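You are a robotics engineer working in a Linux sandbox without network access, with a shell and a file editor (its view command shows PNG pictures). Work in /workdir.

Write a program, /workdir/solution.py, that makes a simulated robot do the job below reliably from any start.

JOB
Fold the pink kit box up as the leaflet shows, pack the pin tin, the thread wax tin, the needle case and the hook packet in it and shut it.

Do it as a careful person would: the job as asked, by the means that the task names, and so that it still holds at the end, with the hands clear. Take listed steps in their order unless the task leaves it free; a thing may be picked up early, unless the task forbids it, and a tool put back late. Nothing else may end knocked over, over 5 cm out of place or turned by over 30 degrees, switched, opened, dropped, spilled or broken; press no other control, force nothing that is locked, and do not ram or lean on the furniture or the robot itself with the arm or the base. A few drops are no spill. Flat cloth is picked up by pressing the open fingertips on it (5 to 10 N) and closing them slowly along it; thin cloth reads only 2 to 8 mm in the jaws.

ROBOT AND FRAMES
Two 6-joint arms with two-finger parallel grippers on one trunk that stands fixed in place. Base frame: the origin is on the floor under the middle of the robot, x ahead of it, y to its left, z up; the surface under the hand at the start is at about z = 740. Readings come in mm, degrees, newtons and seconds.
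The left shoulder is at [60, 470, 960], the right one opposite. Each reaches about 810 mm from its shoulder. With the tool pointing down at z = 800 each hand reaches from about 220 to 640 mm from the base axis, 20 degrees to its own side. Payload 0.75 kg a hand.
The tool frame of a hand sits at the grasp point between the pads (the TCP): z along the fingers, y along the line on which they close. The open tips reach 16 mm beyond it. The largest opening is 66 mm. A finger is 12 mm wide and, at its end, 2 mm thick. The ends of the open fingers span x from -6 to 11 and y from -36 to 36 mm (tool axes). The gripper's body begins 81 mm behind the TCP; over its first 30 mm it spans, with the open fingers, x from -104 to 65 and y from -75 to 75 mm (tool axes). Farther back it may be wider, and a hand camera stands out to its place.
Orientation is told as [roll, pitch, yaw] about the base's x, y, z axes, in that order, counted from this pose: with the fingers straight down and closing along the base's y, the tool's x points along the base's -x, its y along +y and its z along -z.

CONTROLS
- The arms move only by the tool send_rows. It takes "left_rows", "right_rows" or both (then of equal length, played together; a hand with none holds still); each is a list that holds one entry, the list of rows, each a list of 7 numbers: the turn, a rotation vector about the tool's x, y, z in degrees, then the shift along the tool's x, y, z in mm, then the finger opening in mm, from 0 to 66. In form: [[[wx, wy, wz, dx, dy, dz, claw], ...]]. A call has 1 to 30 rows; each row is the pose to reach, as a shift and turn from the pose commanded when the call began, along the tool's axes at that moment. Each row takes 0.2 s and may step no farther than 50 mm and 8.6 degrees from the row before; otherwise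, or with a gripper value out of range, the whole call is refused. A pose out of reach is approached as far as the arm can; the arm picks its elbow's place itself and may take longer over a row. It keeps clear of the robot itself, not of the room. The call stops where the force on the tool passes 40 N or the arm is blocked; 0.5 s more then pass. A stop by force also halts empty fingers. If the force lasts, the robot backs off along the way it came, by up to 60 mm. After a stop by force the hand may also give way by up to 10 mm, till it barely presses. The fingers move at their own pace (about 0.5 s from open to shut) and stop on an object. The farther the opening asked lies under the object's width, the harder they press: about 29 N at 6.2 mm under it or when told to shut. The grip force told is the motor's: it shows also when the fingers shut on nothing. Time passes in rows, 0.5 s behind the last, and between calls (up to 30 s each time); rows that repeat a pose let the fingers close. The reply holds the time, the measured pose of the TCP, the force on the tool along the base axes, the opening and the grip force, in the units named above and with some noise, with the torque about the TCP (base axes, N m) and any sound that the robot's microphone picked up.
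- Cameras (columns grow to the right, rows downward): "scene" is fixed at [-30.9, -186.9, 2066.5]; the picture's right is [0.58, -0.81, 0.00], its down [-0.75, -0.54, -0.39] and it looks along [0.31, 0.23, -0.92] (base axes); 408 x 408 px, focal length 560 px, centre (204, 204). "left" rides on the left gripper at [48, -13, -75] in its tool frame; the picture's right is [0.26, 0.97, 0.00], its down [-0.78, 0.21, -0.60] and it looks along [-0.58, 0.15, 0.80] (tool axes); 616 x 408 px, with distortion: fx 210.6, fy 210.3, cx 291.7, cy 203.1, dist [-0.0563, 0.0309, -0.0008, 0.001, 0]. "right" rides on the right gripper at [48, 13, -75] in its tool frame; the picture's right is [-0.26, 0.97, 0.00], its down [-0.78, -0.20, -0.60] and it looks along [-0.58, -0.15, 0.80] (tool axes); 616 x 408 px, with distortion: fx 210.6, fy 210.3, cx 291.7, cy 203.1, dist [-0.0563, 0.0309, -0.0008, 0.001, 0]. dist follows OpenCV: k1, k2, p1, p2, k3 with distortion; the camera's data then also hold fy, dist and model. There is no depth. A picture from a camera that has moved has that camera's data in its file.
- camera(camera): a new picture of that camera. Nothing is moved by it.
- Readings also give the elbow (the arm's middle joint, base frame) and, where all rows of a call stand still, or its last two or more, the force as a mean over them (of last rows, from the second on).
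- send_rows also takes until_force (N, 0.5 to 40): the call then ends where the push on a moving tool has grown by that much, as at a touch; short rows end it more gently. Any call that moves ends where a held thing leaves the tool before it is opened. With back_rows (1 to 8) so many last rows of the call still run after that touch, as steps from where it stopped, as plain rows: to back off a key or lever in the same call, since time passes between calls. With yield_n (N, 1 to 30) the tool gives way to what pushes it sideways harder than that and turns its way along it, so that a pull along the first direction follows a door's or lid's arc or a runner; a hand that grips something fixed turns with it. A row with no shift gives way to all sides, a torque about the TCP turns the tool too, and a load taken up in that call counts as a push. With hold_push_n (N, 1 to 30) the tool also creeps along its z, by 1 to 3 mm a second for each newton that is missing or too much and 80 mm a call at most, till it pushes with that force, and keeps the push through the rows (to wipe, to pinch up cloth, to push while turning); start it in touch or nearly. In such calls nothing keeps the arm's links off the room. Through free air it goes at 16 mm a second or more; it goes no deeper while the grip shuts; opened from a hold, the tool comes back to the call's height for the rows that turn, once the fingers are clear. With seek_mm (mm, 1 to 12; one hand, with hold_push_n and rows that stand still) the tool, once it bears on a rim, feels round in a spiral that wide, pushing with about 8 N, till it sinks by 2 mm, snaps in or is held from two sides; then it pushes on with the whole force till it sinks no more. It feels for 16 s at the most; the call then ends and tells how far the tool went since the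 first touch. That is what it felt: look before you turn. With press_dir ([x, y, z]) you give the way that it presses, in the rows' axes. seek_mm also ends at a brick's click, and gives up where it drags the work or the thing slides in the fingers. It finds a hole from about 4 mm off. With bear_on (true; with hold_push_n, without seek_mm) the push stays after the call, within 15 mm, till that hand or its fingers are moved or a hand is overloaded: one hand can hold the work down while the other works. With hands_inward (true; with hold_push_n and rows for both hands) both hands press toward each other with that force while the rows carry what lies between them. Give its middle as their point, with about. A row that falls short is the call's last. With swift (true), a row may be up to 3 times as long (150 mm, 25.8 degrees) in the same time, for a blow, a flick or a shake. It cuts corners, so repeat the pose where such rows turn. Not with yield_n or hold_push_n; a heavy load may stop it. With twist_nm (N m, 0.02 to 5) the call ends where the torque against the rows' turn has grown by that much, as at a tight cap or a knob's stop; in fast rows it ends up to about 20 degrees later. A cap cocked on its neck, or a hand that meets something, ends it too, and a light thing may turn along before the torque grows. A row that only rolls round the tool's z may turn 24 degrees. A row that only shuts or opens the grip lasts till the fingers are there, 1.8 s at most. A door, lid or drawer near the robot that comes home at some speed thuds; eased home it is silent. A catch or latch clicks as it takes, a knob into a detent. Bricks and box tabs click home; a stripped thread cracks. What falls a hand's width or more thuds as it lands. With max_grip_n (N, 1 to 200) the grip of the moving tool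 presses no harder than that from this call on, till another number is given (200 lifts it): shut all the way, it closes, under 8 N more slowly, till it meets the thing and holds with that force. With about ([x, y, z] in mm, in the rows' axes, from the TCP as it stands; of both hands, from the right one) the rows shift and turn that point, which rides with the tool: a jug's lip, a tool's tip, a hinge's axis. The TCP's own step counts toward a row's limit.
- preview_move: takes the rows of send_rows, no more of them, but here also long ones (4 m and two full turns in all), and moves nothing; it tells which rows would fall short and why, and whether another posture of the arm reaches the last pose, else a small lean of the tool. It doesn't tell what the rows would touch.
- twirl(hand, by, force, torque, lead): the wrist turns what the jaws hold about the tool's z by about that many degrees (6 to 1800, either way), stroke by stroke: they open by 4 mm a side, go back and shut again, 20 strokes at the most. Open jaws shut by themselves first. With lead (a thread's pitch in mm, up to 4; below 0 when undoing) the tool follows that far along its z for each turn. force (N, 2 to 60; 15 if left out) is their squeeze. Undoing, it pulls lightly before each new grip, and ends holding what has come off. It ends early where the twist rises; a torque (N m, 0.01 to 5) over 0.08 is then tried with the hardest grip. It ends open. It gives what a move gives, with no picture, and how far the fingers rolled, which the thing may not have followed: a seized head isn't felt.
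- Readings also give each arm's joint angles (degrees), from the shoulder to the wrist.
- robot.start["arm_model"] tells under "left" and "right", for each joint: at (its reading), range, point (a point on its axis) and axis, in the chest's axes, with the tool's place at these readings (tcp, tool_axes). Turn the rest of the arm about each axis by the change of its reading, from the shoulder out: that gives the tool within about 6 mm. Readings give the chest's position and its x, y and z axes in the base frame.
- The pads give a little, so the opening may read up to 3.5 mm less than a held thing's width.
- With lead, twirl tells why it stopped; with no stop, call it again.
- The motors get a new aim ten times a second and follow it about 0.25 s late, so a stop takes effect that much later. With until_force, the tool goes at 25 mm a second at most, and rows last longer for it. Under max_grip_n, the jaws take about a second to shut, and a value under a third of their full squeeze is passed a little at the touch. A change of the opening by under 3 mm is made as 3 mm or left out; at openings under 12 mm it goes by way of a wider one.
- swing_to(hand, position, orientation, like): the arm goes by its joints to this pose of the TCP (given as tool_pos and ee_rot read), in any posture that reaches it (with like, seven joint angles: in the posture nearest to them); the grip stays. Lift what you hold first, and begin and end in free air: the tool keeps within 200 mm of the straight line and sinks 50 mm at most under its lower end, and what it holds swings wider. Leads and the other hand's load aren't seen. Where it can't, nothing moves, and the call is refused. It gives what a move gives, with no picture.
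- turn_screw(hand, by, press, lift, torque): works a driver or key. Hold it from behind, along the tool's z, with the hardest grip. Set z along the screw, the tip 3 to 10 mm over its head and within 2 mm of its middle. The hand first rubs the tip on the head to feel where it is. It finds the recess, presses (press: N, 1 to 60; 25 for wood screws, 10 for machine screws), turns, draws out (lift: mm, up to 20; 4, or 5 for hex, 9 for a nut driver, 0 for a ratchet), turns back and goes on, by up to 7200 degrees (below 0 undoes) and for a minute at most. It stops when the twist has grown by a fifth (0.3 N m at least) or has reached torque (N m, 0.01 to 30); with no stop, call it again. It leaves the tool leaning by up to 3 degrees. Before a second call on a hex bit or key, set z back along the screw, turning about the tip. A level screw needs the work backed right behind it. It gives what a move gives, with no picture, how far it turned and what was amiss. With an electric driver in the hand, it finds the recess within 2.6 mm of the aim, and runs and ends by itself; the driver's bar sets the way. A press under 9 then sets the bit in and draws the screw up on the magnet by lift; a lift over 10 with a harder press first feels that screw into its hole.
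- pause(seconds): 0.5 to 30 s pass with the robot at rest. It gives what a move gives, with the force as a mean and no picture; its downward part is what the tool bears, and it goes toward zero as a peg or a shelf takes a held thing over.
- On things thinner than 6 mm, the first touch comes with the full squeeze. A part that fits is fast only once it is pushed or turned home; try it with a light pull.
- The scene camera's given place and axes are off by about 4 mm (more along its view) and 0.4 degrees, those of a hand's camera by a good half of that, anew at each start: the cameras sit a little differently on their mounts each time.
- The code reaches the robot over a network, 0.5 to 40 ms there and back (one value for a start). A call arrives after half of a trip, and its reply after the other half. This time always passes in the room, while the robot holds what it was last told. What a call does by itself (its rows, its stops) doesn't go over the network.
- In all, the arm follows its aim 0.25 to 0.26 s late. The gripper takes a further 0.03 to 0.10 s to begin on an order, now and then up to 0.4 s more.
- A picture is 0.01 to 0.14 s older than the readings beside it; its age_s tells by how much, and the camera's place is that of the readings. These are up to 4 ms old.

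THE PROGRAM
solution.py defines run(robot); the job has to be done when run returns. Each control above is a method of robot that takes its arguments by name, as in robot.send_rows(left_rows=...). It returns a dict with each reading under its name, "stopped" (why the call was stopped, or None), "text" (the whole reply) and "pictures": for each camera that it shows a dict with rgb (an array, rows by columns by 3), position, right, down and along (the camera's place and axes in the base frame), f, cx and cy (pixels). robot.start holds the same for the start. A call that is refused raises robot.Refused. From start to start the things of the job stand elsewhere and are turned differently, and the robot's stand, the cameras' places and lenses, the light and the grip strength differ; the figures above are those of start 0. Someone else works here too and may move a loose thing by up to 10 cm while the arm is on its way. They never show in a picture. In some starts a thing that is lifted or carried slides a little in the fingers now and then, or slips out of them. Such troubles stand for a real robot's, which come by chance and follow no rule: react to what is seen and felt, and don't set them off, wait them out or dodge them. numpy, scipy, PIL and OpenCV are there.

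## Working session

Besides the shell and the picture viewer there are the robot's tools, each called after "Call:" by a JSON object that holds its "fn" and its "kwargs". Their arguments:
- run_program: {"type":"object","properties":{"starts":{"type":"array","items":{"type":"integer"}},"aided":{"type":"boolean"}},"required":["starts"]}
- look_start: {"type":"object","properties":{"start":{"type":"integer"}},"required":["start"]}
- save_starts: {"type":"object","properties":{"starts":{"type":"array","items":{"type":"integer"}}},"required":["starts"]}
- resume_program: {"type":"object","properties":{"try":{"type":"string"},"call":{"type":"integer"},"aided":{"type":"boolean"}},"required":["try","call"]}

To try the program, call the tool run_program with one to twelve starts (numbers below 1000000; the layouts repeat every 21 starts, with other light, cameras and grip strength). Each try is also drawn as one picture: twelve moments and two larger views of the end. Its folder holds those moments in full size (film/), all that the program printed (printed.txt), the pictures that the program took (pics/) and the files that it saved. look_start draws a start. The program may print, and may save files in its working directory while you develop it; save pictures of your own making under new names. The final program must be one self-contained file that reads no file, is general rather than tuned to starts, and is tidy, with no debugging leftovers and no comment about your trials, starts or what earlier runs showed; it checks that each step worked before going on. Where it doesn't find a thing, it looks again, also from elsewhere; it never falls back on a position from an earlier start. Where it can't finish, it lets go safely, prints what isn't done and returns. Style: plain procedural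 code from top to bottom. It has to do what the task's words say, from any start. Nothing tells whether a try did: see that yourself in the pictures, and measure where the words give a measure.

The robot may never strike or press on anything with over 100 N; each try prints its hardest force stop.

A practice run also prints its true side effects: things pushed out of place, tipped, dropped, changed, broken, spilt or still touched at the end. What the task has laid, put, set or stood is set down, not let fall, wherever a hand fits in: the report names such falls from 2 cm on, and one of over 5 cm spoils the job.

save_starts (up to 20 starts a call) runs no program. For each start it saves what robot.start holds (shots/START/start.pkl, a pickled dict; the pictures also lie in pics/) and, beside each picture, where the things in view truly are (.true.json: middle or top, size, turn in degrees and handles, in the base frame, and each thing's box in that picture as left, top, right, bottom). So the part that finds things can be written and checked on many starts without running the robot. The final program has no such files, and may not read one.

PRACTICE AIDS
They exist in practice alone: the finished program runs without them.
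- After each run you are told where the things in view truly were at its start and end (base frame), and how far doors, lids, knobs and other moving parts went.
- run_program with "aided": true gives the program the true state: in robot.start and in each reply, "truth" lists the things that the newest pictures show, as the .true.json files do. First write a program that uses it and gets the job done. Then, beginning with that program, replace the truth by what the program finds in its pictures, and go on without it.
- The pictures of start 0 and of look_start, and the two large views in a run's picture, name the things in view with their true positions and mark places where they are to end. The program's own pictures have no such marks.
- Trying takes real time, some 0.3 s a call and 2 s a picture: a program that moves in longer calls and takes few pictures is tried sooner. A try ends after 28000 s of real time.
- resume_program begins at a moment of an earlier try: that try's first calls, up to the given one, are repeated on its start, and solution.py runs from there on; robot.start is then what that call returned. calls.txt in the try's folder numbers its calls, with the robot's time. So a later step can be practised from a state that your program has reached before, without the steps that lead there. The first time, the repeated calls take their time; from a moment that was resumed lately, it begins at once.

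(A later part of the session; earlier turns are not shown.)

```bash
cd /workdir && wc -l src/*.py && cat src/c_motion.py
```

```text
   260 src/a_head.py
   435 src/b_vision.py
   275 src/c_motion.py
   454 src/d_strokes.py
   119 src/dbg.py
   470 src/e_steps.py
   117 src/f_pack.py
    89 src/g_close.py
   218 src/h_run.py
  2437 total


# ---------------------------------------------------------------- moving
# The joints are springs with friction: each is led by its friction's width in the way it is going,
# and aimed beyond its place by as much as makes the fingertips push with the force that is wanted.

FRICTION = vec(0.12, 0.88, 0.38, 0.2, 0.27, 0.2)
STIFFNESS = vec(145, 210, 320, 35, 80, 8)
Pose = namedtuple("Pose", "p R claw force", defaults=(np.zeros(3),))


def begin(robot):
    state.clear()
    state.update(robot=robot, reply=robot.start, clicks=0, inset=0, pressed=set(), chosen=None, failed=[])
    for hand in HANDS:
        restart_command(hand)
        state["claw", hand] = float(np.clip(robot.start[hand + "_gripper_width"], 0, 66))
    begin_estimate(robot.start)


def read_joints(hand):
    return inverse(hand, *read_pose(state["reply"], hand))


def restart_command(hand):
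    state["command", hand] = read_pose(state["reply"], hand)
    state["aim", hand], state["force", hand] = read_joints(hand), np.zeros(3)
    state["lead", hand], state["bias", hand], state["hold", hand] = np.zeros(6), np.zeros(6), None
    state["strained", hand] = False


def hand_pose(hand):
    """Where the hand truly is."""
    return Pose(*true_from_read(hand, *read_pose(state["reply"], hand)), state["reply"][hand + "_gripper_width"])


def aimed_pose(hand):
    """Where the hand was last sent."""
    return Pose(*true_from_read(hand, *forward(hand, state["aim", hand])), state["claw", hand], state["force", hand])


def force_felt(hand):
    return np.linalg.norm(state["reply"][hand + "_contact_force"])


def height_over_aim(hand):
    return hand_pose(hand).p[2] - aimed_pose(hand).p[2]


def joints_for(hand, pose):
    """The joint readings at which the hand truly has this pose."""
    q = inverse(hand, pose.p, pose.R)
    return q - joint_error(hand, q - joint_error(hand, q, state["mean"]), state["mean"])


def give(hand, q, force):
    """By how many degrees each joint gives while the fingertips push with this force."""
    if not force.any():
        return np.zeros(6)
    tips = [p + R @ TIP for p, R in (forward(hand, q + step) for step in np.vstack([np.zeros(6), np.eye(6) / 100]))]
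    return np.degrees(np.degrees((tips[1:] - tips[0]) @ force / 10) / STIFFNESS)


def between(a, b, step, degrees):
    """Evenly spaced poses from a (left out) to b."""
    swing = rotvec(a.R.T @ b.R)
    n = int(np.ceil(max(1e-6, np.linalg.norm(b.p - a.p) / step, np.linalg.norm(swing) / degrees,
                        np.linalg.norm(b.force - a.force) / 4)))
    return [Pose(a.p + (b.p - a.p) * k, a.R @ turn(swing * k), a.claw + (b.claw - a.claw) * k,
                 a.force + (b.force - a.force) * k) for k in np.arange(1, n + 1) / n]


def send(tracks, onward=False, **options):
    """Play tracks of (joint readings, opening, force) for one hand or both.

    Onward, the joints are led the way of their places alone, however the force changes meanwhile."""
    rows = {hand: [Pose(*state["command", hand], state["claw", hand])] for hand in tracks}
    last = {hand: state["aim", hand] + give(hand, state["aim", hand], state["force", hand]) for hand in tracks}
    for k in range(max(map(len, tracks.values()))):
        steps = {}
        for hand, track in tracks.items():
            q, claw, force = track[min(k, len(track) - 1)]
            going = q - state["aim", hand]
            state["aim", hand], state["claw", hand], state["force", hand] = q, float(np.clip(claw, 0, 66)), force
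            state["strained", hand] |= force.any()
            q = q + give(hand, q, force)
            going, last[hand] = going if onward else q - last[hand], q
            state["lead", hand] = np.clip(state["lead", hand] + 12 * going, -FRICTION, FRICTION)
            target = Pose(*forward(hand, q + state["lead", hand] - state["bias", hand]), state["claw", hand])
            steps[hand] = between(rows[hand][-1], target, 48, 8.4)
        for hand, poses in steps.items():
            rows[hand] += poses + poses[-1:] * (max(map(len, steps.values())) - len(poses))
    for hand in tracks:
        reset(SLOT[hand, "play"], 0, PLAY)
    play({hand: rows[hand][1:] for hand in tracks}, options)


def play(rows, options):
    """Send rows of read poses; card that merely slides out from between open fingers does not end the move."""
    while any(rows.values()):
        arguments, done = {}, 30
        for hand in rows:
            (p, R), part = state["command", hand], rows[hand][:done]
            arguments[hand + "_rows"] = [[np.r_[rotvec(R.T @ row.R), (row.p - p) @ R, np.clip(row.claw, 0, 66)].tolist()
                                          for row in part]]
            state["command", hand] = part[-1][:2]
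        reply = state["reply"] = state["robot"].send_rows(**arguments, **options)
        state["clicks"] += "".join(re.findall(r"heard.*", reply["text"])).count("click")
        slid = re.search(r"row (\d+).*left the tool", reply["stopped"] or "")
        short = re.search(r"out of reach.*?row (\d+)", reply["text"])
        if slid and len(rows) == 1 and part[int(slid[1]) - 1].claw > 3:
            done = int(slid[1])
            state["command", hand] = read_pose(reply, hand)
            rows[hand][done:done] = between(Pose(*state["command", hand], part[done - 1].claw), part[done - 1], 48, 8.4)
        elif reply["stopped"] or short:
            for hand in {*rows, *re.findall(r"(left|right) hand", reply["stopped"] or "")}:
                restart_command(hand)
                state["strained", hand] = True
                if not reply["stopped"]:
                    state["command", hand] = rows[hand][int(short[1]) - 1][:2]
            raise Mishap(reply["stopped"] or "the arm fell short")
        rows = {hand: rows[hand][done:] for hand in rows}


def renew_command(hand):
    """Rows count from the arm's last command, which may creep under strain: state it anew, in free air."""
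    p, R = state["command", hand]
    orientation = Rotation.from_matrix(R @ np.diag([-1.0, 1.0, -1.0])).as_euler("xyz", degrees=True)
    with suppress(state["robot"].Refused):
        state["reply"] = state["robot"].swing_to(hand=hand, position=p.tolist(), orientation=orientation.tolist(),
                                                 like=state["reply"][hand + "_joint angles"])
        state["strained", hand] = False


def line_track(hand, poses, step, degrees=4):
    last, track = aimed_pose(hand), []
    for pose in poses:
        track += [(joints_for(hand, at), at.claw, at.force) for at in between(last, pose, step, degrees)]
        last = pose
    return track


def move(hand, *poses, step=10, degrees=4, **options):
    """Move along straight lines."""
    send({hand: line_track(hand, poses, step, degrees)}, **options)


def glide(hand, *poses):
    """Move along straight lines through free air, and learn by how much the arm ends off its aim."""
    move(hand, *poses)
    state["bias", hand] += 0.8 * (read_joints(hand) - state["aim", hand])


def joint_path(hand, poses):
    """Poses along a way that is straight in the joints between the given ones."""
    path = []
    for a, b in zip(poses, poses[1:]):
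        q0, q1 = inverse(hand, a.p, a.R), inverse(hand, b.p, b.R)
        rough = [forward(hand, q0 + (q1 - q0) * k / 6) for k in range(7)]
        n = 1 + int(sum(max(np.linalg.norm(v[0] - u[0]) / 30, np.linalg.norm(rotvec(u[1].T @ v[1])) / 7)
                        for u, v in zip(rough, rough[1:])))
        path += [Pose(*forward(hand, q0 + (q1 - q0) * k), a.claw + (b.claw - a.claw) * k) for k in np.arange(1, n + 1) / n]
    return path


def swing(hand, *poses):
    """Move through free air, ending gently."""
    path = joint_path(hand, [aimed_pose(hand), *poses])
    path[-1:] = between(([aimed_pose(hand)] + path)[-2], path[-1], 10, 3)
    send({hand: [(joints_for(hand, pose), pose.claw, pose.force) for pose in path]})
    state["bias", hand] += 0.5 * (read_joints(hand) - state["aim", hand])


def set_claw(hand, claw, limit=200):
    send({hand: [(state["aim", hand], claw, state["force", hand])] * 2}, max_grip_n=limit)


def take_view(camera):
    return make_view(camera, state["robot"].camera(camera=camera)["pictures"][camera], state["reply"])


def look(camera):
    """Take a picture and bring the estimate up to date with it."""
    view = take_view(camera)
    view["fit"] = best_fit(view)
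    if view["fit"].share < 0.62:
        raise Mishap("the box does not look as expected")
    adopt(view["fit"])
    return view


# ---------------------------------------------------------------- finding room

def other(hand):
    return HANDS[hand == "left"]


def leaning(spin, lean, toward):
    """Tool axes: the fingers down, turned by spin, then tipped by lean so that they point toward a heading."""
    return turn(rot_z(toward) @ vec(0, -lean, 0)) @ rot_z(spin) @ np.diag([-1.0, 1.0, -1.0])


def parked(hand):
    return Pose(vec(270, 370 * SIDE[hand], 1010), leaning(0, 0, 0), 66)


def room_from_platform(balls):
    c, r = balls
    return (np.hypot(np.maximum(c[:, 0] - PLATFORM_EDGE, 0), np.maximum(c[:, 2] - PLATFORM_TOP, 0)) - r).min()


def room_around(hand, pose, balls):
    """Clearance from the leaflet, of all but the fingers from the table, and from the robot's platform,
    which the arm also avoids with its command."""
    (c, r), room = balls, room_from_platform(balls)
    if room < 50 + 3 * np.linalg.norm(pose.force):
        q = joints_for(hand, pose)
        room = min(room, room_from_platform(hand_balls(hand, *forward(hand, q + give(hand, q, pose.force)), pose.claw)))
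    leaflet = np.maximum((c - LEAFLET_FOOT) @ LEAFLET_FACE, abs(c[:, 1]) - LEAFLET_HALF) - r
    return min(room, leaflet.min(), (c[:, 2] - r)[FINGERS:].min() - TABLE)


def card_tree(shapes, without=()):
    """A search tree over the raised card at some sets of crease angles, and over the things around it."""
    b, B = box_pose()
    cloud = np.vstack([card_cloud(angles, [name for name in without if name in INDEX]) for angles in shapes])
    things = [thing_cloud(name) for name in state["things"] if name not in without]
    return cKDTree(np.vstack([cloud[cloud[:, 2] > 6] @ B.T + b, -100 * UP, *things]))


def room_from_card(balls, tree, first=0):
    return (tree.query(balls[0][first:])[0] - balls[1][first:]).min()


def free_way(hand, pose):
    """The most direct way to a pose on which a hand has room, if there is one."""
    start, tree = aimed_pose(hand)._replace(force=np.zeros(3)), card_tree([creases()])
    rest = hand_balls(other(hand), *hand_pose(other(hand))[:3])

    def room(at):
        balls = hand_balls(hand, *at[:3])
        low = (balls[0][:, 2] - balls[1]).min() - TABLE
        return min(room_around(hand, at, balls), gap_between(balls, rest) - 8, room_from_card(balls, tree), low,
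                   4 * joint_margin(hand, at.p, at.R) + 25)

    def via(at, rise, out):
        return at._replace(p=at.p + UP * rise + unit((shoulder(hand) - at.p) * [1, 1, 0]) * out)

    ways = [[pose]] + [[via(start, *shift), via(pose, *shift), pose] for shift in (
        (40, 0), (80, 0), (50, 60), (120, 30), (110, 110), (200, 60))]
    ways += [[via(start, *shift), parked(hand), via(pose, *shift), pose] for shift in ((60, 20), (150, 40))]
    enough, widest = min(18, room(start) - 1, room(pose) - 1), (-np.inf, None)
    for way in ways:
        widest = max(widest, (min(map(room, joint_path(hand, [start, *way]))), way), key=lambda entry: entry[0])
        if widest[0] >= enough:
            break
    return widest[1] if widest[0] >= min(enough, 0) else None


def travel(hand, pose):
    """Bring a hand through free air to a pose."""
    if state["strained", hand]:
        renew_command(hand)
    way = free_way(hand, pose)
    if way is None:
        raise Mishap(f"the {hand} hand finds no free way")
    swing(hand, *way)


def park(*hands):
    away = [hand for hand in hands or HANDS if np.linalg.norm(aimed_pose(hand).p - parked(hand).p) > 15]
    if len(away) == 2 and free_way(away[0], parked(away[0])) is None:
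        away.reverse()
    for hand in away:
        travel(hand, parked(hand))
```

```bash
cd /workdir && cat src/e_steps.py
```

```text
# ---------------------------------------------------------------- the sides and the ears

BACK_EARS = [("back ear", -1), ("back ear", 1)]
EAR_BENDS = {"front ear": FULL_BEND, "back ear": 153.0}


def fan(way, turns):
    return [(abs(deg) / 5, (rot_z(deg) @ vec(*way, 0))[:2]) for deg in turns]


def side_grips(s):
    return [(cost + abs(y) / 20, ("side", s), (s * 124, y), way)
            for y in (0, -40, 40) for cost, way in fan((-s, 0), (0, -20, 20, -35, 35))]


def plan_side(name):
    s = name[1]
    return best(plan_lift(Edge(name, name, (s * 144.4, y), 136.6), FULL_BEND, presses((0, y), (-s * 40, y), (-s * 70, y)))
                for y in (0, -40, 40))


def fold_side(name, plan):
    get_ready(plan, vec(4 * name[1], 0, -18))
    lift_edge(plan, FULL_BEND, 6)
    tell(plan.hand, "bent")
    dwell(5)
    ease_off(plan, FULL_BEND)
    look(plan.hand)


def ear_shapes(name, start, end, n):
    return [creases({PANELS[name][0]: 88, name: bend}) for bend in np.linspace(start, end, n)]


def plan_ear(name):
    s, end = name[1], PANELS[name][2][1]
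    grips = [(cost, (s * 124, end * 104), way) for cost, way in fan((-s, 0), (0, -15, 15, -30, 30))]
    far = [(0, 150), (0, 230), (0, 275)] if name[0] == "front ear" else [(0, 230), (0, 275), (0, -150), (0, -90)]
    leaning_out = creases({("side", s): angle(("side", s)) + 4})
    return plan_pinch(name, grips, [leaning_out] + ear_shapes(name, angle(name), EAR_BENDS[name[0]], 4), presses(*far))


def fold_ear(name, plan):
    """Pinch an ear and turn it far in, from where it springs back to about square."""
    hand, bend, rest = plan.hand, EAR_BENDS[name[0]], KEPT_SHARE * EAR_BENDS[name[0]]
    get_ready(plan)
    take_hold(hand, name, plan.choice)
    there, back = ear_shapes(name, angle(name), bend, 20), ear_shapes(name, bend, rest, 9)
    stroke(hand, *(pinching(shape, name, *plan.choice, 0) for shape in there), step=20, degrees=8.2)
    tell(hand, "twisted")
    dwell(4)
    expect(name, rest, 8)
    stroke(hand, *(pinching(shape, name, *plan.choice, 0) for shape in back + [creases()]), step=20, degrees=8.2)
    box_was_touched()
    let_go(hand)
    look(hand)


# ---------------------------------------------------------------- the front
# Either crease of the wall top may give first, so only their sum, the roll, is steered.

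FRONT_EDGE = Edge("rim", "inner", (0, -170.9), 189.0)
INWARD = vec(0, 1, 0)
FIRST_ROLL, SET_ROLL = 68.0, 108.0
LOCKED, SPRUNG = (90, 180, 3, 0.47), (53, 110, 4, 0.28)


def rolled(front, roll):
    """Crease angles with the front wall so far up and its top rolled so far over."""
    share = np.interp(angle("rim") - angle("inner"), [-20, 20], [0.1, 0.9])
    rim = np.interp(roll, [0, 100, 150, 180], [0, 100 * share, 5 + 100 * share, 90])
    return creases({"front": front, "rim": rim, "inner": roll - rim})


def roll_now():
    return angle("rim") + angle("inner")


def expect_front(front, roll, spread, rim_share):
    """The roll is known better than how the wall top's two creases share it."""
    expect("front", front, spread)
    pair = SLOT["creases"][[INDEX["rim"], INDEX["inner"]]]
    reset(pair, [roll * rim_share, roll * (1 - rim_share)], spread)
    state["cov"][np.ix_(pair, pair)] += 100 * np.array([[1, -1], [-1, 1]])
    box_was_touched()


def on_inner_wall(front, roll, y, clear=0):
    point, F = panel_point(rolled(front, roll), "inner", (0, y))
    return point - F[:, 2] * (CARD / 2 + clear)


def raising(front, roll, lean, finger):
    """A fingertip behind the half raised inner wall pushes the front wall up."""
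    R = turn([lean, 0, 0]) @ tool_axes(-UP, -finger * INWARD)
    push = panel_point(rolled(front, roll), "inner", (0, 0))[1][:, 2] * np.interp(front, [15, 45], [3.5, 2.5])
    return Pose(on_inner_wall(front, roll, -155) - R @ fingertip(finger, LIFT_CLAW), R, LIFT_CLAW, push)


def plan_front_lift():
    stages = [(0, FIRST_ROLL), (35, FIRST_ROLL), (70, FIRST_ROLL)]
    options = [(abs(lean - 25) / 4, (FRONT_EDGE, lean, finger),
                [carrying(FRONT_EDGE, 0, PRISE_LEAN, finger, 0)] + [raising(*stage, lean, finger) for stage in stages])
               for lean in (20, 25) for finger in (-1, 1)]
    return plan_stroke(options, [creases()] + [rolled(*stage) for stage in stages], ["front", "rim", "inner"],
                       presses((0, 0), (0, 20), (-50, 10), (50, 10), (0, 35)))


def lift_front(plan):
    get_ready(plan, vec(0, -4, -18))
    lift_edge(plan, FIRST_ROLL - 12, 7.5)
    stroke(plan.hand, *(raising(front, FIRST_ROLL, *plan.choice[1:]) for front in np.linspace(10, 72, 10)))
    tell(plan.hand, "up"); dwell(3); tell(plan.hand, "held")
    way = [slack(raising(*(k * vec(72, FIRST_ROLL)), *plan.choice[1:])) for k in np.linspace(1, KEPT_SHARE - 0.1, 5)]
    stroke(plan.hand, *way, withdrawn(way[-1], 40), step=20)
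    expect_front(43, 27, 5, 0.25)
    tell(plan.hand, "free")
    look(plan.hand)


def top_bends(n):
    return [rolled(np.interp(k, [0, 0.3], [angle("front"), 35]), roll_now() + (SET_ROLL - roll_now()) * k)
            for k in np.linspace(0, 1, n)]


def plan_top_bend():
    grips = [(cost + abs(x) / 10, (x, -146), way) for x in (0, -35, 35) for cost, way in fan((0, 1), (0, -15, 15, -30, 30, -42, 42))]
    return plan_pinch("inner", grips, top_bends(4))


def bend_top(plan):
    """Pinch the inner wall and turn it in, with the foot of the front wall pressed on the mat."""
    let_up()
    park(other(plan.hand))
    take_hold(plan.hand, "inner", plan.choice)
    poses = [pinching(shape, "inner", *plan.choice, 0) for shape in top_bends(12)]
    stroke(plan.hand, *(pose._replace(force=-UP * min(4, 2 * k)) for k, pose in enumerate(poses)), step=20, degrees=7)
    tell(plan.hand, "twisted"); dwell(4); peek(plan.hand); tell(plan.hand, "held")
    stroke(plan.hand, *(pinching(rolled(38, roll), "inner", *plan.choice, 0)
                        for roll in np.linspace(SET_ROLL, KEPT_SHARE * SET_ROLL, 7)[1:]), step=20, degrees=8.2)
    expect_front(37, 60, 4, 0.15)
    let_go(plan.hand)
    tell(plan.hand, "free")
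    look(plan.hand)


def spanning(tip, other_tip, along, finger, force):
    """The pose with one fingertip at a point and the other at another, pointing as near as may be along a way."""
    across, claw = unit(tip - other_tip), np.linalg.norm(tip - other_tip)
    R = tool_axes(along - across * (across @ along), finger * across)
    return Pose(tip - R @ fingertip(finger, claw), R, claw, force)


def filled_in(keys, steps):
    return [keys[0]] + [row for a, b in zip(keys, keys[1:]) for row in np.linspace(a, b, steps + 1)[1:]]


def at_corner(s, finger, y, z, bearing, reach, rise, lean, down, inward):
    """One fingertip on the front wall or its top, the other at a bearing from it, toward side s."""
    tip = vec(s * 52, y, z)
    return spanning(tip, tip + (rot_z(bearing) @ vec(reach, 0, rise)) * [s, 1, 1], turn([lean, 0, 0]) @ -UP,
                    finger, vec(-s * inward, 0, -down))


def rolling_again(s, finger, steps):
    """A wall top that has been rolled before lies too flat to be pushed. One fingertip stands the front wall up
    by its face; the other presses side s upright and then goes over the corner to roll the inner wall down."""
    keys = [(-122, 32, 17, 62, 0, 26, 0, 0),
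            (-86, 40, 20, 62, -4, 24, 0, 0),
            (-75, 42, 20, 49, -6, 20, 0, 1.5),
            (-74, 42, 22, 60, 0, 15, 0, 0),
            (-74, 42, 24, 58, 24, 5, 0, 0),
            (-73, 42, 55, 54, 24, -10, 0, 0),
            (-72, 42, 90, 42, 16, -20, 0, 0),
            (-71, 42, 90, 33, -2, 0, 2, 0),
            (-74, 42, 90, 27, -10, 18, 4, 0),
            (-78, 41, 90, 22, -10.3, 25, 4, 0)]
    return [at_corner(s, -finger, *row) for row in filled_in(keys, steps)]


def rolling(s, finger, steps):
    """One fingertip rolls the inner wall down. The other first presses side s upright, so that its ear fits
    under the wall top, and then goes round the corner to close the roll against the front wall."""
    if roll_now() > 85:
        return rolling_again(s, finger, steps)
    keys = np.array([
        # front, roll, the tip's gap, the other tip from it (bearing, distance, rise), lean, push down and on the side
        (angle("front"), roll_now(), 12, 17, 62, -15, 24, 0, 0),
        (angle("front"), roll_now(), 1, 17, 62, -15, 24, 0, 0),
        (62, 66, 1, 17, 61, -22, 14, 1, 0),
        (78, 86, 1, 17, 61, -23, 8, 2, 0),
        (82, 90, 1, 14, 47, -21, 6, 2, 1.5),
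        (92, 100, 1, 10, 46, -14, 4, 3, 1.5),
        (92, 125, 1, 10, 46, -3, 0, 4, 1.5),
        (91, 150, 1, 10, 46, 0, -5, 5, 1.5),
        (90, 148, 1, -15, 62, -2, 0, 4, 0),
        (90, 148, 1, -50, 62, -10, 12, 4, 0),
        (90, 148, 0, -90, 32, -15, 25, 4, 0),
        (90, 152, 0, -90, 22, -10.3, 25, 4, 0)])
    keys[:7, :2] = np.maximum(keys[:7, :2], keys[0, :2])
    return [at_corner(s, finger, *on_inner_wall(front, roll, -152, gap)[1:], *rest)
            for front, roll, gap, *rest in filled_in(keys, steps)]


def squeezing(s, finger, lean):
    """The double wall between the pads. Tipping them inward makes the inner pad draw the inner wall down."""
    R = turn([lean, 0, 0]) @ tool_axes(-UP, finger * INWARD)
    width = np.interp(lean, [-20, 0, 25], [19, 9.5, 19])
    return Pose(vec(s * 52, -73, 30) - R @ fingertip(-finger, width), R, 0, -UP * np.interp(lean, [15, 25], [8, 3]))


def plan_roll(s):
    name = "side", -s
    upright = creases({name: 90.5})
    holds = [(cost + abs(y - 15) / 20, ((-s * 122, y), way, flip), [pinching(upright, name, (-s * 122, y), way, flip, 24)])
             for y in (15, -10, 25) for cost, way in fan((s, 0), (0, -15, 15, -30, 30, -42, 42)) for flip in (-1, 1)]
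    options = [(0, (s, finger), rolling(s, finger, 1)) for finger in (-1, 1)]
    shapes = [creases(), creases(), rolled(62, 66), rolled(78, 86), rolled(82, 90), rolled(92, 100), rolled(92, 125)]
    return plan_stroke(options, shapes + [rolled(90, 150)] * 5, NAMES, lambda _: holds, [name])


RIDGE_END, ROCK = vec(85, 70, 55, 40), (-6, -12, -18, -24)
ROLLED = {"front": 90, "rim": 58, "inner": 122, **{(name, s): 90 for name in ("side", "front ear") for s in (-1, 1)}}


def ridge_presses(xs):
    """Ways to set shut fingertips across the ridge of the double wall; leaning across it, they tend to slide off."""
    for x, across, along, flip in product(xs, (0, 10, 20, 30, -10, -20), (0, 12, 24, 36, 46), (-1, 1)):
        R = turn([-across, 0, 0]) @ turn([0, np.copysign(along, x), 0]) @ tool_axes(-UP, vec(flip, 0, 0))
        pose = tip_at(vec(x, np.interp(across, [0, 25], [-67.5, -70.5]), 53), R, 0, 0)
        yield across ** 2 / 30 + along / 10, pose, [pose._replace(force=-28 * UP)]


def rocked(upright, finger, lean):
    """A pinch on the double wall, tipped about its inner fingertip, which draws the inner wall down."""
    B = box_pose()[1]
    R, width = B @ turn([lean, 0, 0]) @ B.T @ upright.R, (rot_z(lean) @ vec(9, 28, 0))[0]
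    return upright._replace(p=upright.p + upright.R @ fingertip(finger, 9) + UP * lean / 8 - R @ fingertip(finger, width), R=R)


def plan_presser(hand, s, finger, upright, shape):
    """A press on the ridge for the other hand, clear of the hand that rocks its pinch and then lets go."""
    busy = [rocked(upright, finger, lean)._replace(claw=20) for lean in (0, *ROCK[1::2])] + [withdrawn(upright._replace(claw=30), 60)]
    rest, plans = tuple(map(np.concatenate, zip(*(hand_balls(hand, *pose[:3]) for pose in busy)))), []
    for plan in rate(other(hand), ridge_presses(-s * RIDGE_END), [(card_tree([shape]), FREE)], 500):
        room = min(plan.room, 0.7 * gap_between(plan.balls, rest))
        plans.append(plan._replace(worth=plan.worth - plan.room + 2 * min(room, 10), room=room))
    return best(plans)


def plan_lock():
    s = -1 if lid_to_the_right() else 1
    plan = plan_roll(s)
    if plan is not None:
        press = plan_presser(plan.hand, *plan.choice, from_box(squeezing(*plan.choice, 0)), creases(ROLLED))
        return plan._replace(room=min(plan.room, room_of(press)))


def hold_side(plan):
    """Pinch a side wall, set it upright and hold the box down by it."""
    holder, side = other(plan.hand), ("side", -plan.choice[0])
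    let_up()
    park(plan.hand)
    take_hold(holder, side, plan.hold)
    stroke(holder, pinching(creases({side: 90.5}), side, *plan.hold, 0)._replace(force=-5 * UP))
    expect(side, 90.5, 2)
    box_was_touched()
    look(holder)


def roll_top_over(hand, s, finger):
    """Stand the front wall up and roll its top over the ears; the hand ends pinching the double wall."""
    poses, holder = rolling(s, finger, 3), other(hand)
    stroke(hand, raised(poses[0], 8), poses[0])
    for k in range(1, len(poses), 3):
        stroke(hand, *poses[k:k + 3], step=6)
        tell(hand, f"key {k // 3 + 1}", finger)
    stroke(hand, squeezing(s, finger, 25))
    set_claw(hand, 0)
    tell(hand, "shut", finger)
    stroke(hand, *(squeezing(s, finger, lean) for lean in (18, 12, 6, 0)), degrees=3)
    tell(hand, "upright", finger)
    if not 6 < state["reply"][hand + "_gripper_width"] < 15:
        raise Mishap("the wall top did not close over the ears")
    for name, value in ROLLED.items():
        expect(name, value, 1.5)
    set_claw(holder, 24)
    clear = slack(aimed_pose(holder))
    move(holder, withdrawn(clear._replace(p=clear.p - box_pose()[1] @ INWARD * 10), 20), withdrawn(clear, 60), step=7)
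    park(holder)


def settle(hand):
    """Push a pinch down until the box rests on the mat."""
    for _ in range(4):
        before = hand_pose(hand)
        move(hand, before._replace(claw=0, force=-9 * UP))
        tell(hand, "settle")
        if before.p[2] - hand_pose(hand).p[2] < 1:
            break
    move(hand, hand_pose(hand)._replace(claw=0, force=-3 * UP))


def seat_inner_wall(hand, s, finger):
    """While the other hand presses on the wall top, rock the pinch until the tabs click home."""
    presser, B, first = other(hand), box_pose()[1], hand_pose(hand)
    for press in (21, 23, 25, 25):
        if tip_height(hand) < 12:
            set_claw(hand, 13)
            move(hand, first._replace(claw=13))
        set_claw(hand, 0)
        if state["hold", presser] is None:
            settle(hand)
            plan = chosen(plan_presser(hand, s, finger, hand_pose(hand), creases()))
            land_on_wall(presser, plan.choice, vec(0, -2, -16), 50.5)
        upright = hand_pose(hand)._replace(claw=0, force=-6 * UP)
        for lean in ROCK:
            move(hand, rocked(upright, finger, lean), degrees=2)
            tell(hand, f"lean {lean}", finger)
        if tip_height(presser) > BESIDE_WALL:
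            move(presser, hand_pose(presser)._replace(claw=0, force=B @ vec(0, -2, -(10 if state["clicks"] else press))))
        tell(presser, "pressed")
        set_claw(hand, state["reply"][hand + "_gripper_width"] - 1.5)
        move(hand, upright._replace(claw=7.5), degrees=2)
        tell(hand, "upright", finger)
        if tip_height(presser) < BESIDE_WALL or press == 23 and not state["clicks"]:
            let_up(presser)
        if state["clicks"]:
            break
    move(hand, slack(aimed_pose(hand)))
    let_go(hand)
    let_up()


def lock_front(plan):
    hand, goal, state["clicks"] = plan.hand, box_place(), 0
    hold_side(plan)
    travel(hand, from_box(raised(rolling(*plan.choice, 1)[0], 45)))
    look(hand)
    try:
        roll_top_over(hand, *plan.choice)
        slide_pinched(hand, to_box(hand_pose(hand))._replace(claw=0, force=-UP), goal)
        seat_inner_wall(hand, *plan.choice)
    finally:
        expect_front(*(LOCKED if state["clicks"] else SPRUNG))
    look(hand)
    examine(72, *BACK_EARS)


def plan_firming():
    tree = card_tree([creases()])
    return best(plan for hand in HANDS for plan in rate(hand, ridge_presses(vec(0, -20, 20)), [(tree, FREE)], 1))


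def firm_front(plan):
    """Press the inner wall right down in its slots, from where each pinch on the wall lifts it a little."""
    park(other(plan.hand))
    land_on_wall(plan.hand, plan.choice, -12 * UP)
    state["pressed"].add("front")
    for press in (20, *range(24, 40, 2)):
        move(plan.hand, aimed_pose(plan.hand)._replace(force=-press * UP))
        tell(plan.hand, f"pressed {press}")
        if force_felt(plan.hand) > 31.5 or tip_height(plan.hand) < BESIDE_WALL:
            break
    let_up()


# ---------------------------------------------------------------- the back wall, the wings and the flap

TIPPED, TILTED = 99.0, 40.0
WIDE_FAN = 0, -15, 15, -30, 30, -45, 45, -55, 55
LID_FOLDS = {"flap": 120.0, ("wing", -1): 162.0, ("wing", 1): 162.0}


def wall_grips():
    """Grips (cost, wall, spot, way) on the tray's three standing walls."""
    return ([(cost / 2, ("side", s), (s * 112, y), way) for s in (-1, 1) for y in (-25, 0, 25) for cost, way in fan((-s, 0), WIDE_FAN)]
            + front_grips())


def front_grips():
    return [(4 + cost / 2, "front", (x, -88), way) for x in (-55, -30, 0, 30, 55) for cost, way in fan((0, 1), WIDE_FAN)]


def tip_tray(plan, start, end):
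    """Tells by how much the hand ends above its aim."""
    name, grip = plan.choice
    stroke(plan.hand, *(pinching(creases({"back": bend}), name, *grip, 0)._replace(force=-UP * np.interp(bend, [60, 90], [0, 3]))
                        for bend in np.linspace(start, end, 2 + int(abs(end - start) / 7.5))), step=30, degrees=8.2)
    tell(plan.hand, f"tilt {end}")
    return height_over_aim(plan.hand)


def tray_tilt():
    return angle("back") * (state["base"] == "back")


def plan_tipping(grips, end):
    """A grip on one of the tray's walls by which to tip it about the back crease to an end angle."""
    shapes, options = [creases({"back": bend}) for bend in np.linspace(tray_tilt(), end, 4)], {}
    base, state["base"] = state["base"], "back"
    for (cost, name, spot, way), flip in product(grips, (-1, 1)):
        options.setdefault(name, []).append(
            (cost, (name, (spot, way, flip)), [pinching(shape, name, spot, way, flip, 20) for shape in shapes]))
    plan = best(plan_stroke(options[name], shapes, wall_parts(name)) for name in options)
    state["base"] = base
    return plan


def take_tray(plan):
    let_up()
    park(other(plan.hand))
    take_hold(plan.hand, *plan.choice)
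    box_was_touched()


def raise_back(plan):
    """Tip the tray over onto the lid, which the mat keeps flat; the lid's weight then keeps the tray tilted."""
    take_tray(plan)
    tilt, state["base"] = tray_tilt(), "back"
    for end in (50, 62, 74, 86):
        if tip_tray(plan, tilt, end) > 6:
            set_tray_down(plan, end)
            for name in BACK_EARS:
                expect(name, 70, 3)
            raise Mishap("the back wall jams on an ear")
        tilt = end
    tip_tray(plan, tilt, TIPPED)
    dwell(5)
    expect("back", TILTED, 8)
    tip_tray(plan, TIPPED, TILTED + 3)
    box_was_touched()
    let_go(plan.hand)
    park()
    look("scene")


def set_tray_down(plan, tilt):
    tip_tray(plan, tilt, 0)
    state["base"] = "floor"
    expect("back", angle("back"), 6)
    box_was_touched()
    let_go(plan.hand)


def lower_tray(plan):
    """Set the tray down on its floor, which lifts the lid."""
    take_tray(plan)
    set_tray_down(plan, angle("back"))
    park()
    look("scene")


def plan_lid_fold(name):
    if name == "flap":
        edges = [(Edge(name, name, (x, 292.2), 176), [(x, 170), (x, 140)]) for x in (0, -40, 40)]
    else:
        edges = [(Edge(name, name, (name[1] * 132.2, y), 122), [(0, y), (-name[1] * 40, y), (-name[1] * 65, y)]) for y in (195, 180, 215)]
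    return best(plan_lift(edge, LID_FOLDS[name], presses(*spots)) for edge, spots in edges)


def fold_on_lid(name, plan):
    """Fold a wing or the flap far over the lid. A wing springs back to beyond square, the flap to short of it."""
    get_ready(plan, vec(*(4 * np.array(PANELS[name][2])), -18))
    lift_edge(plan, LID_FOLDS[name], 8.5 if name == "flap" else 6)
    tell(plan.hand, "bent"); dwell(5); peek(plan.hand); tell(plan.hand, "held")
    ease_off(plan, LID_FOLDS[name])
    look(plan.hand)
```

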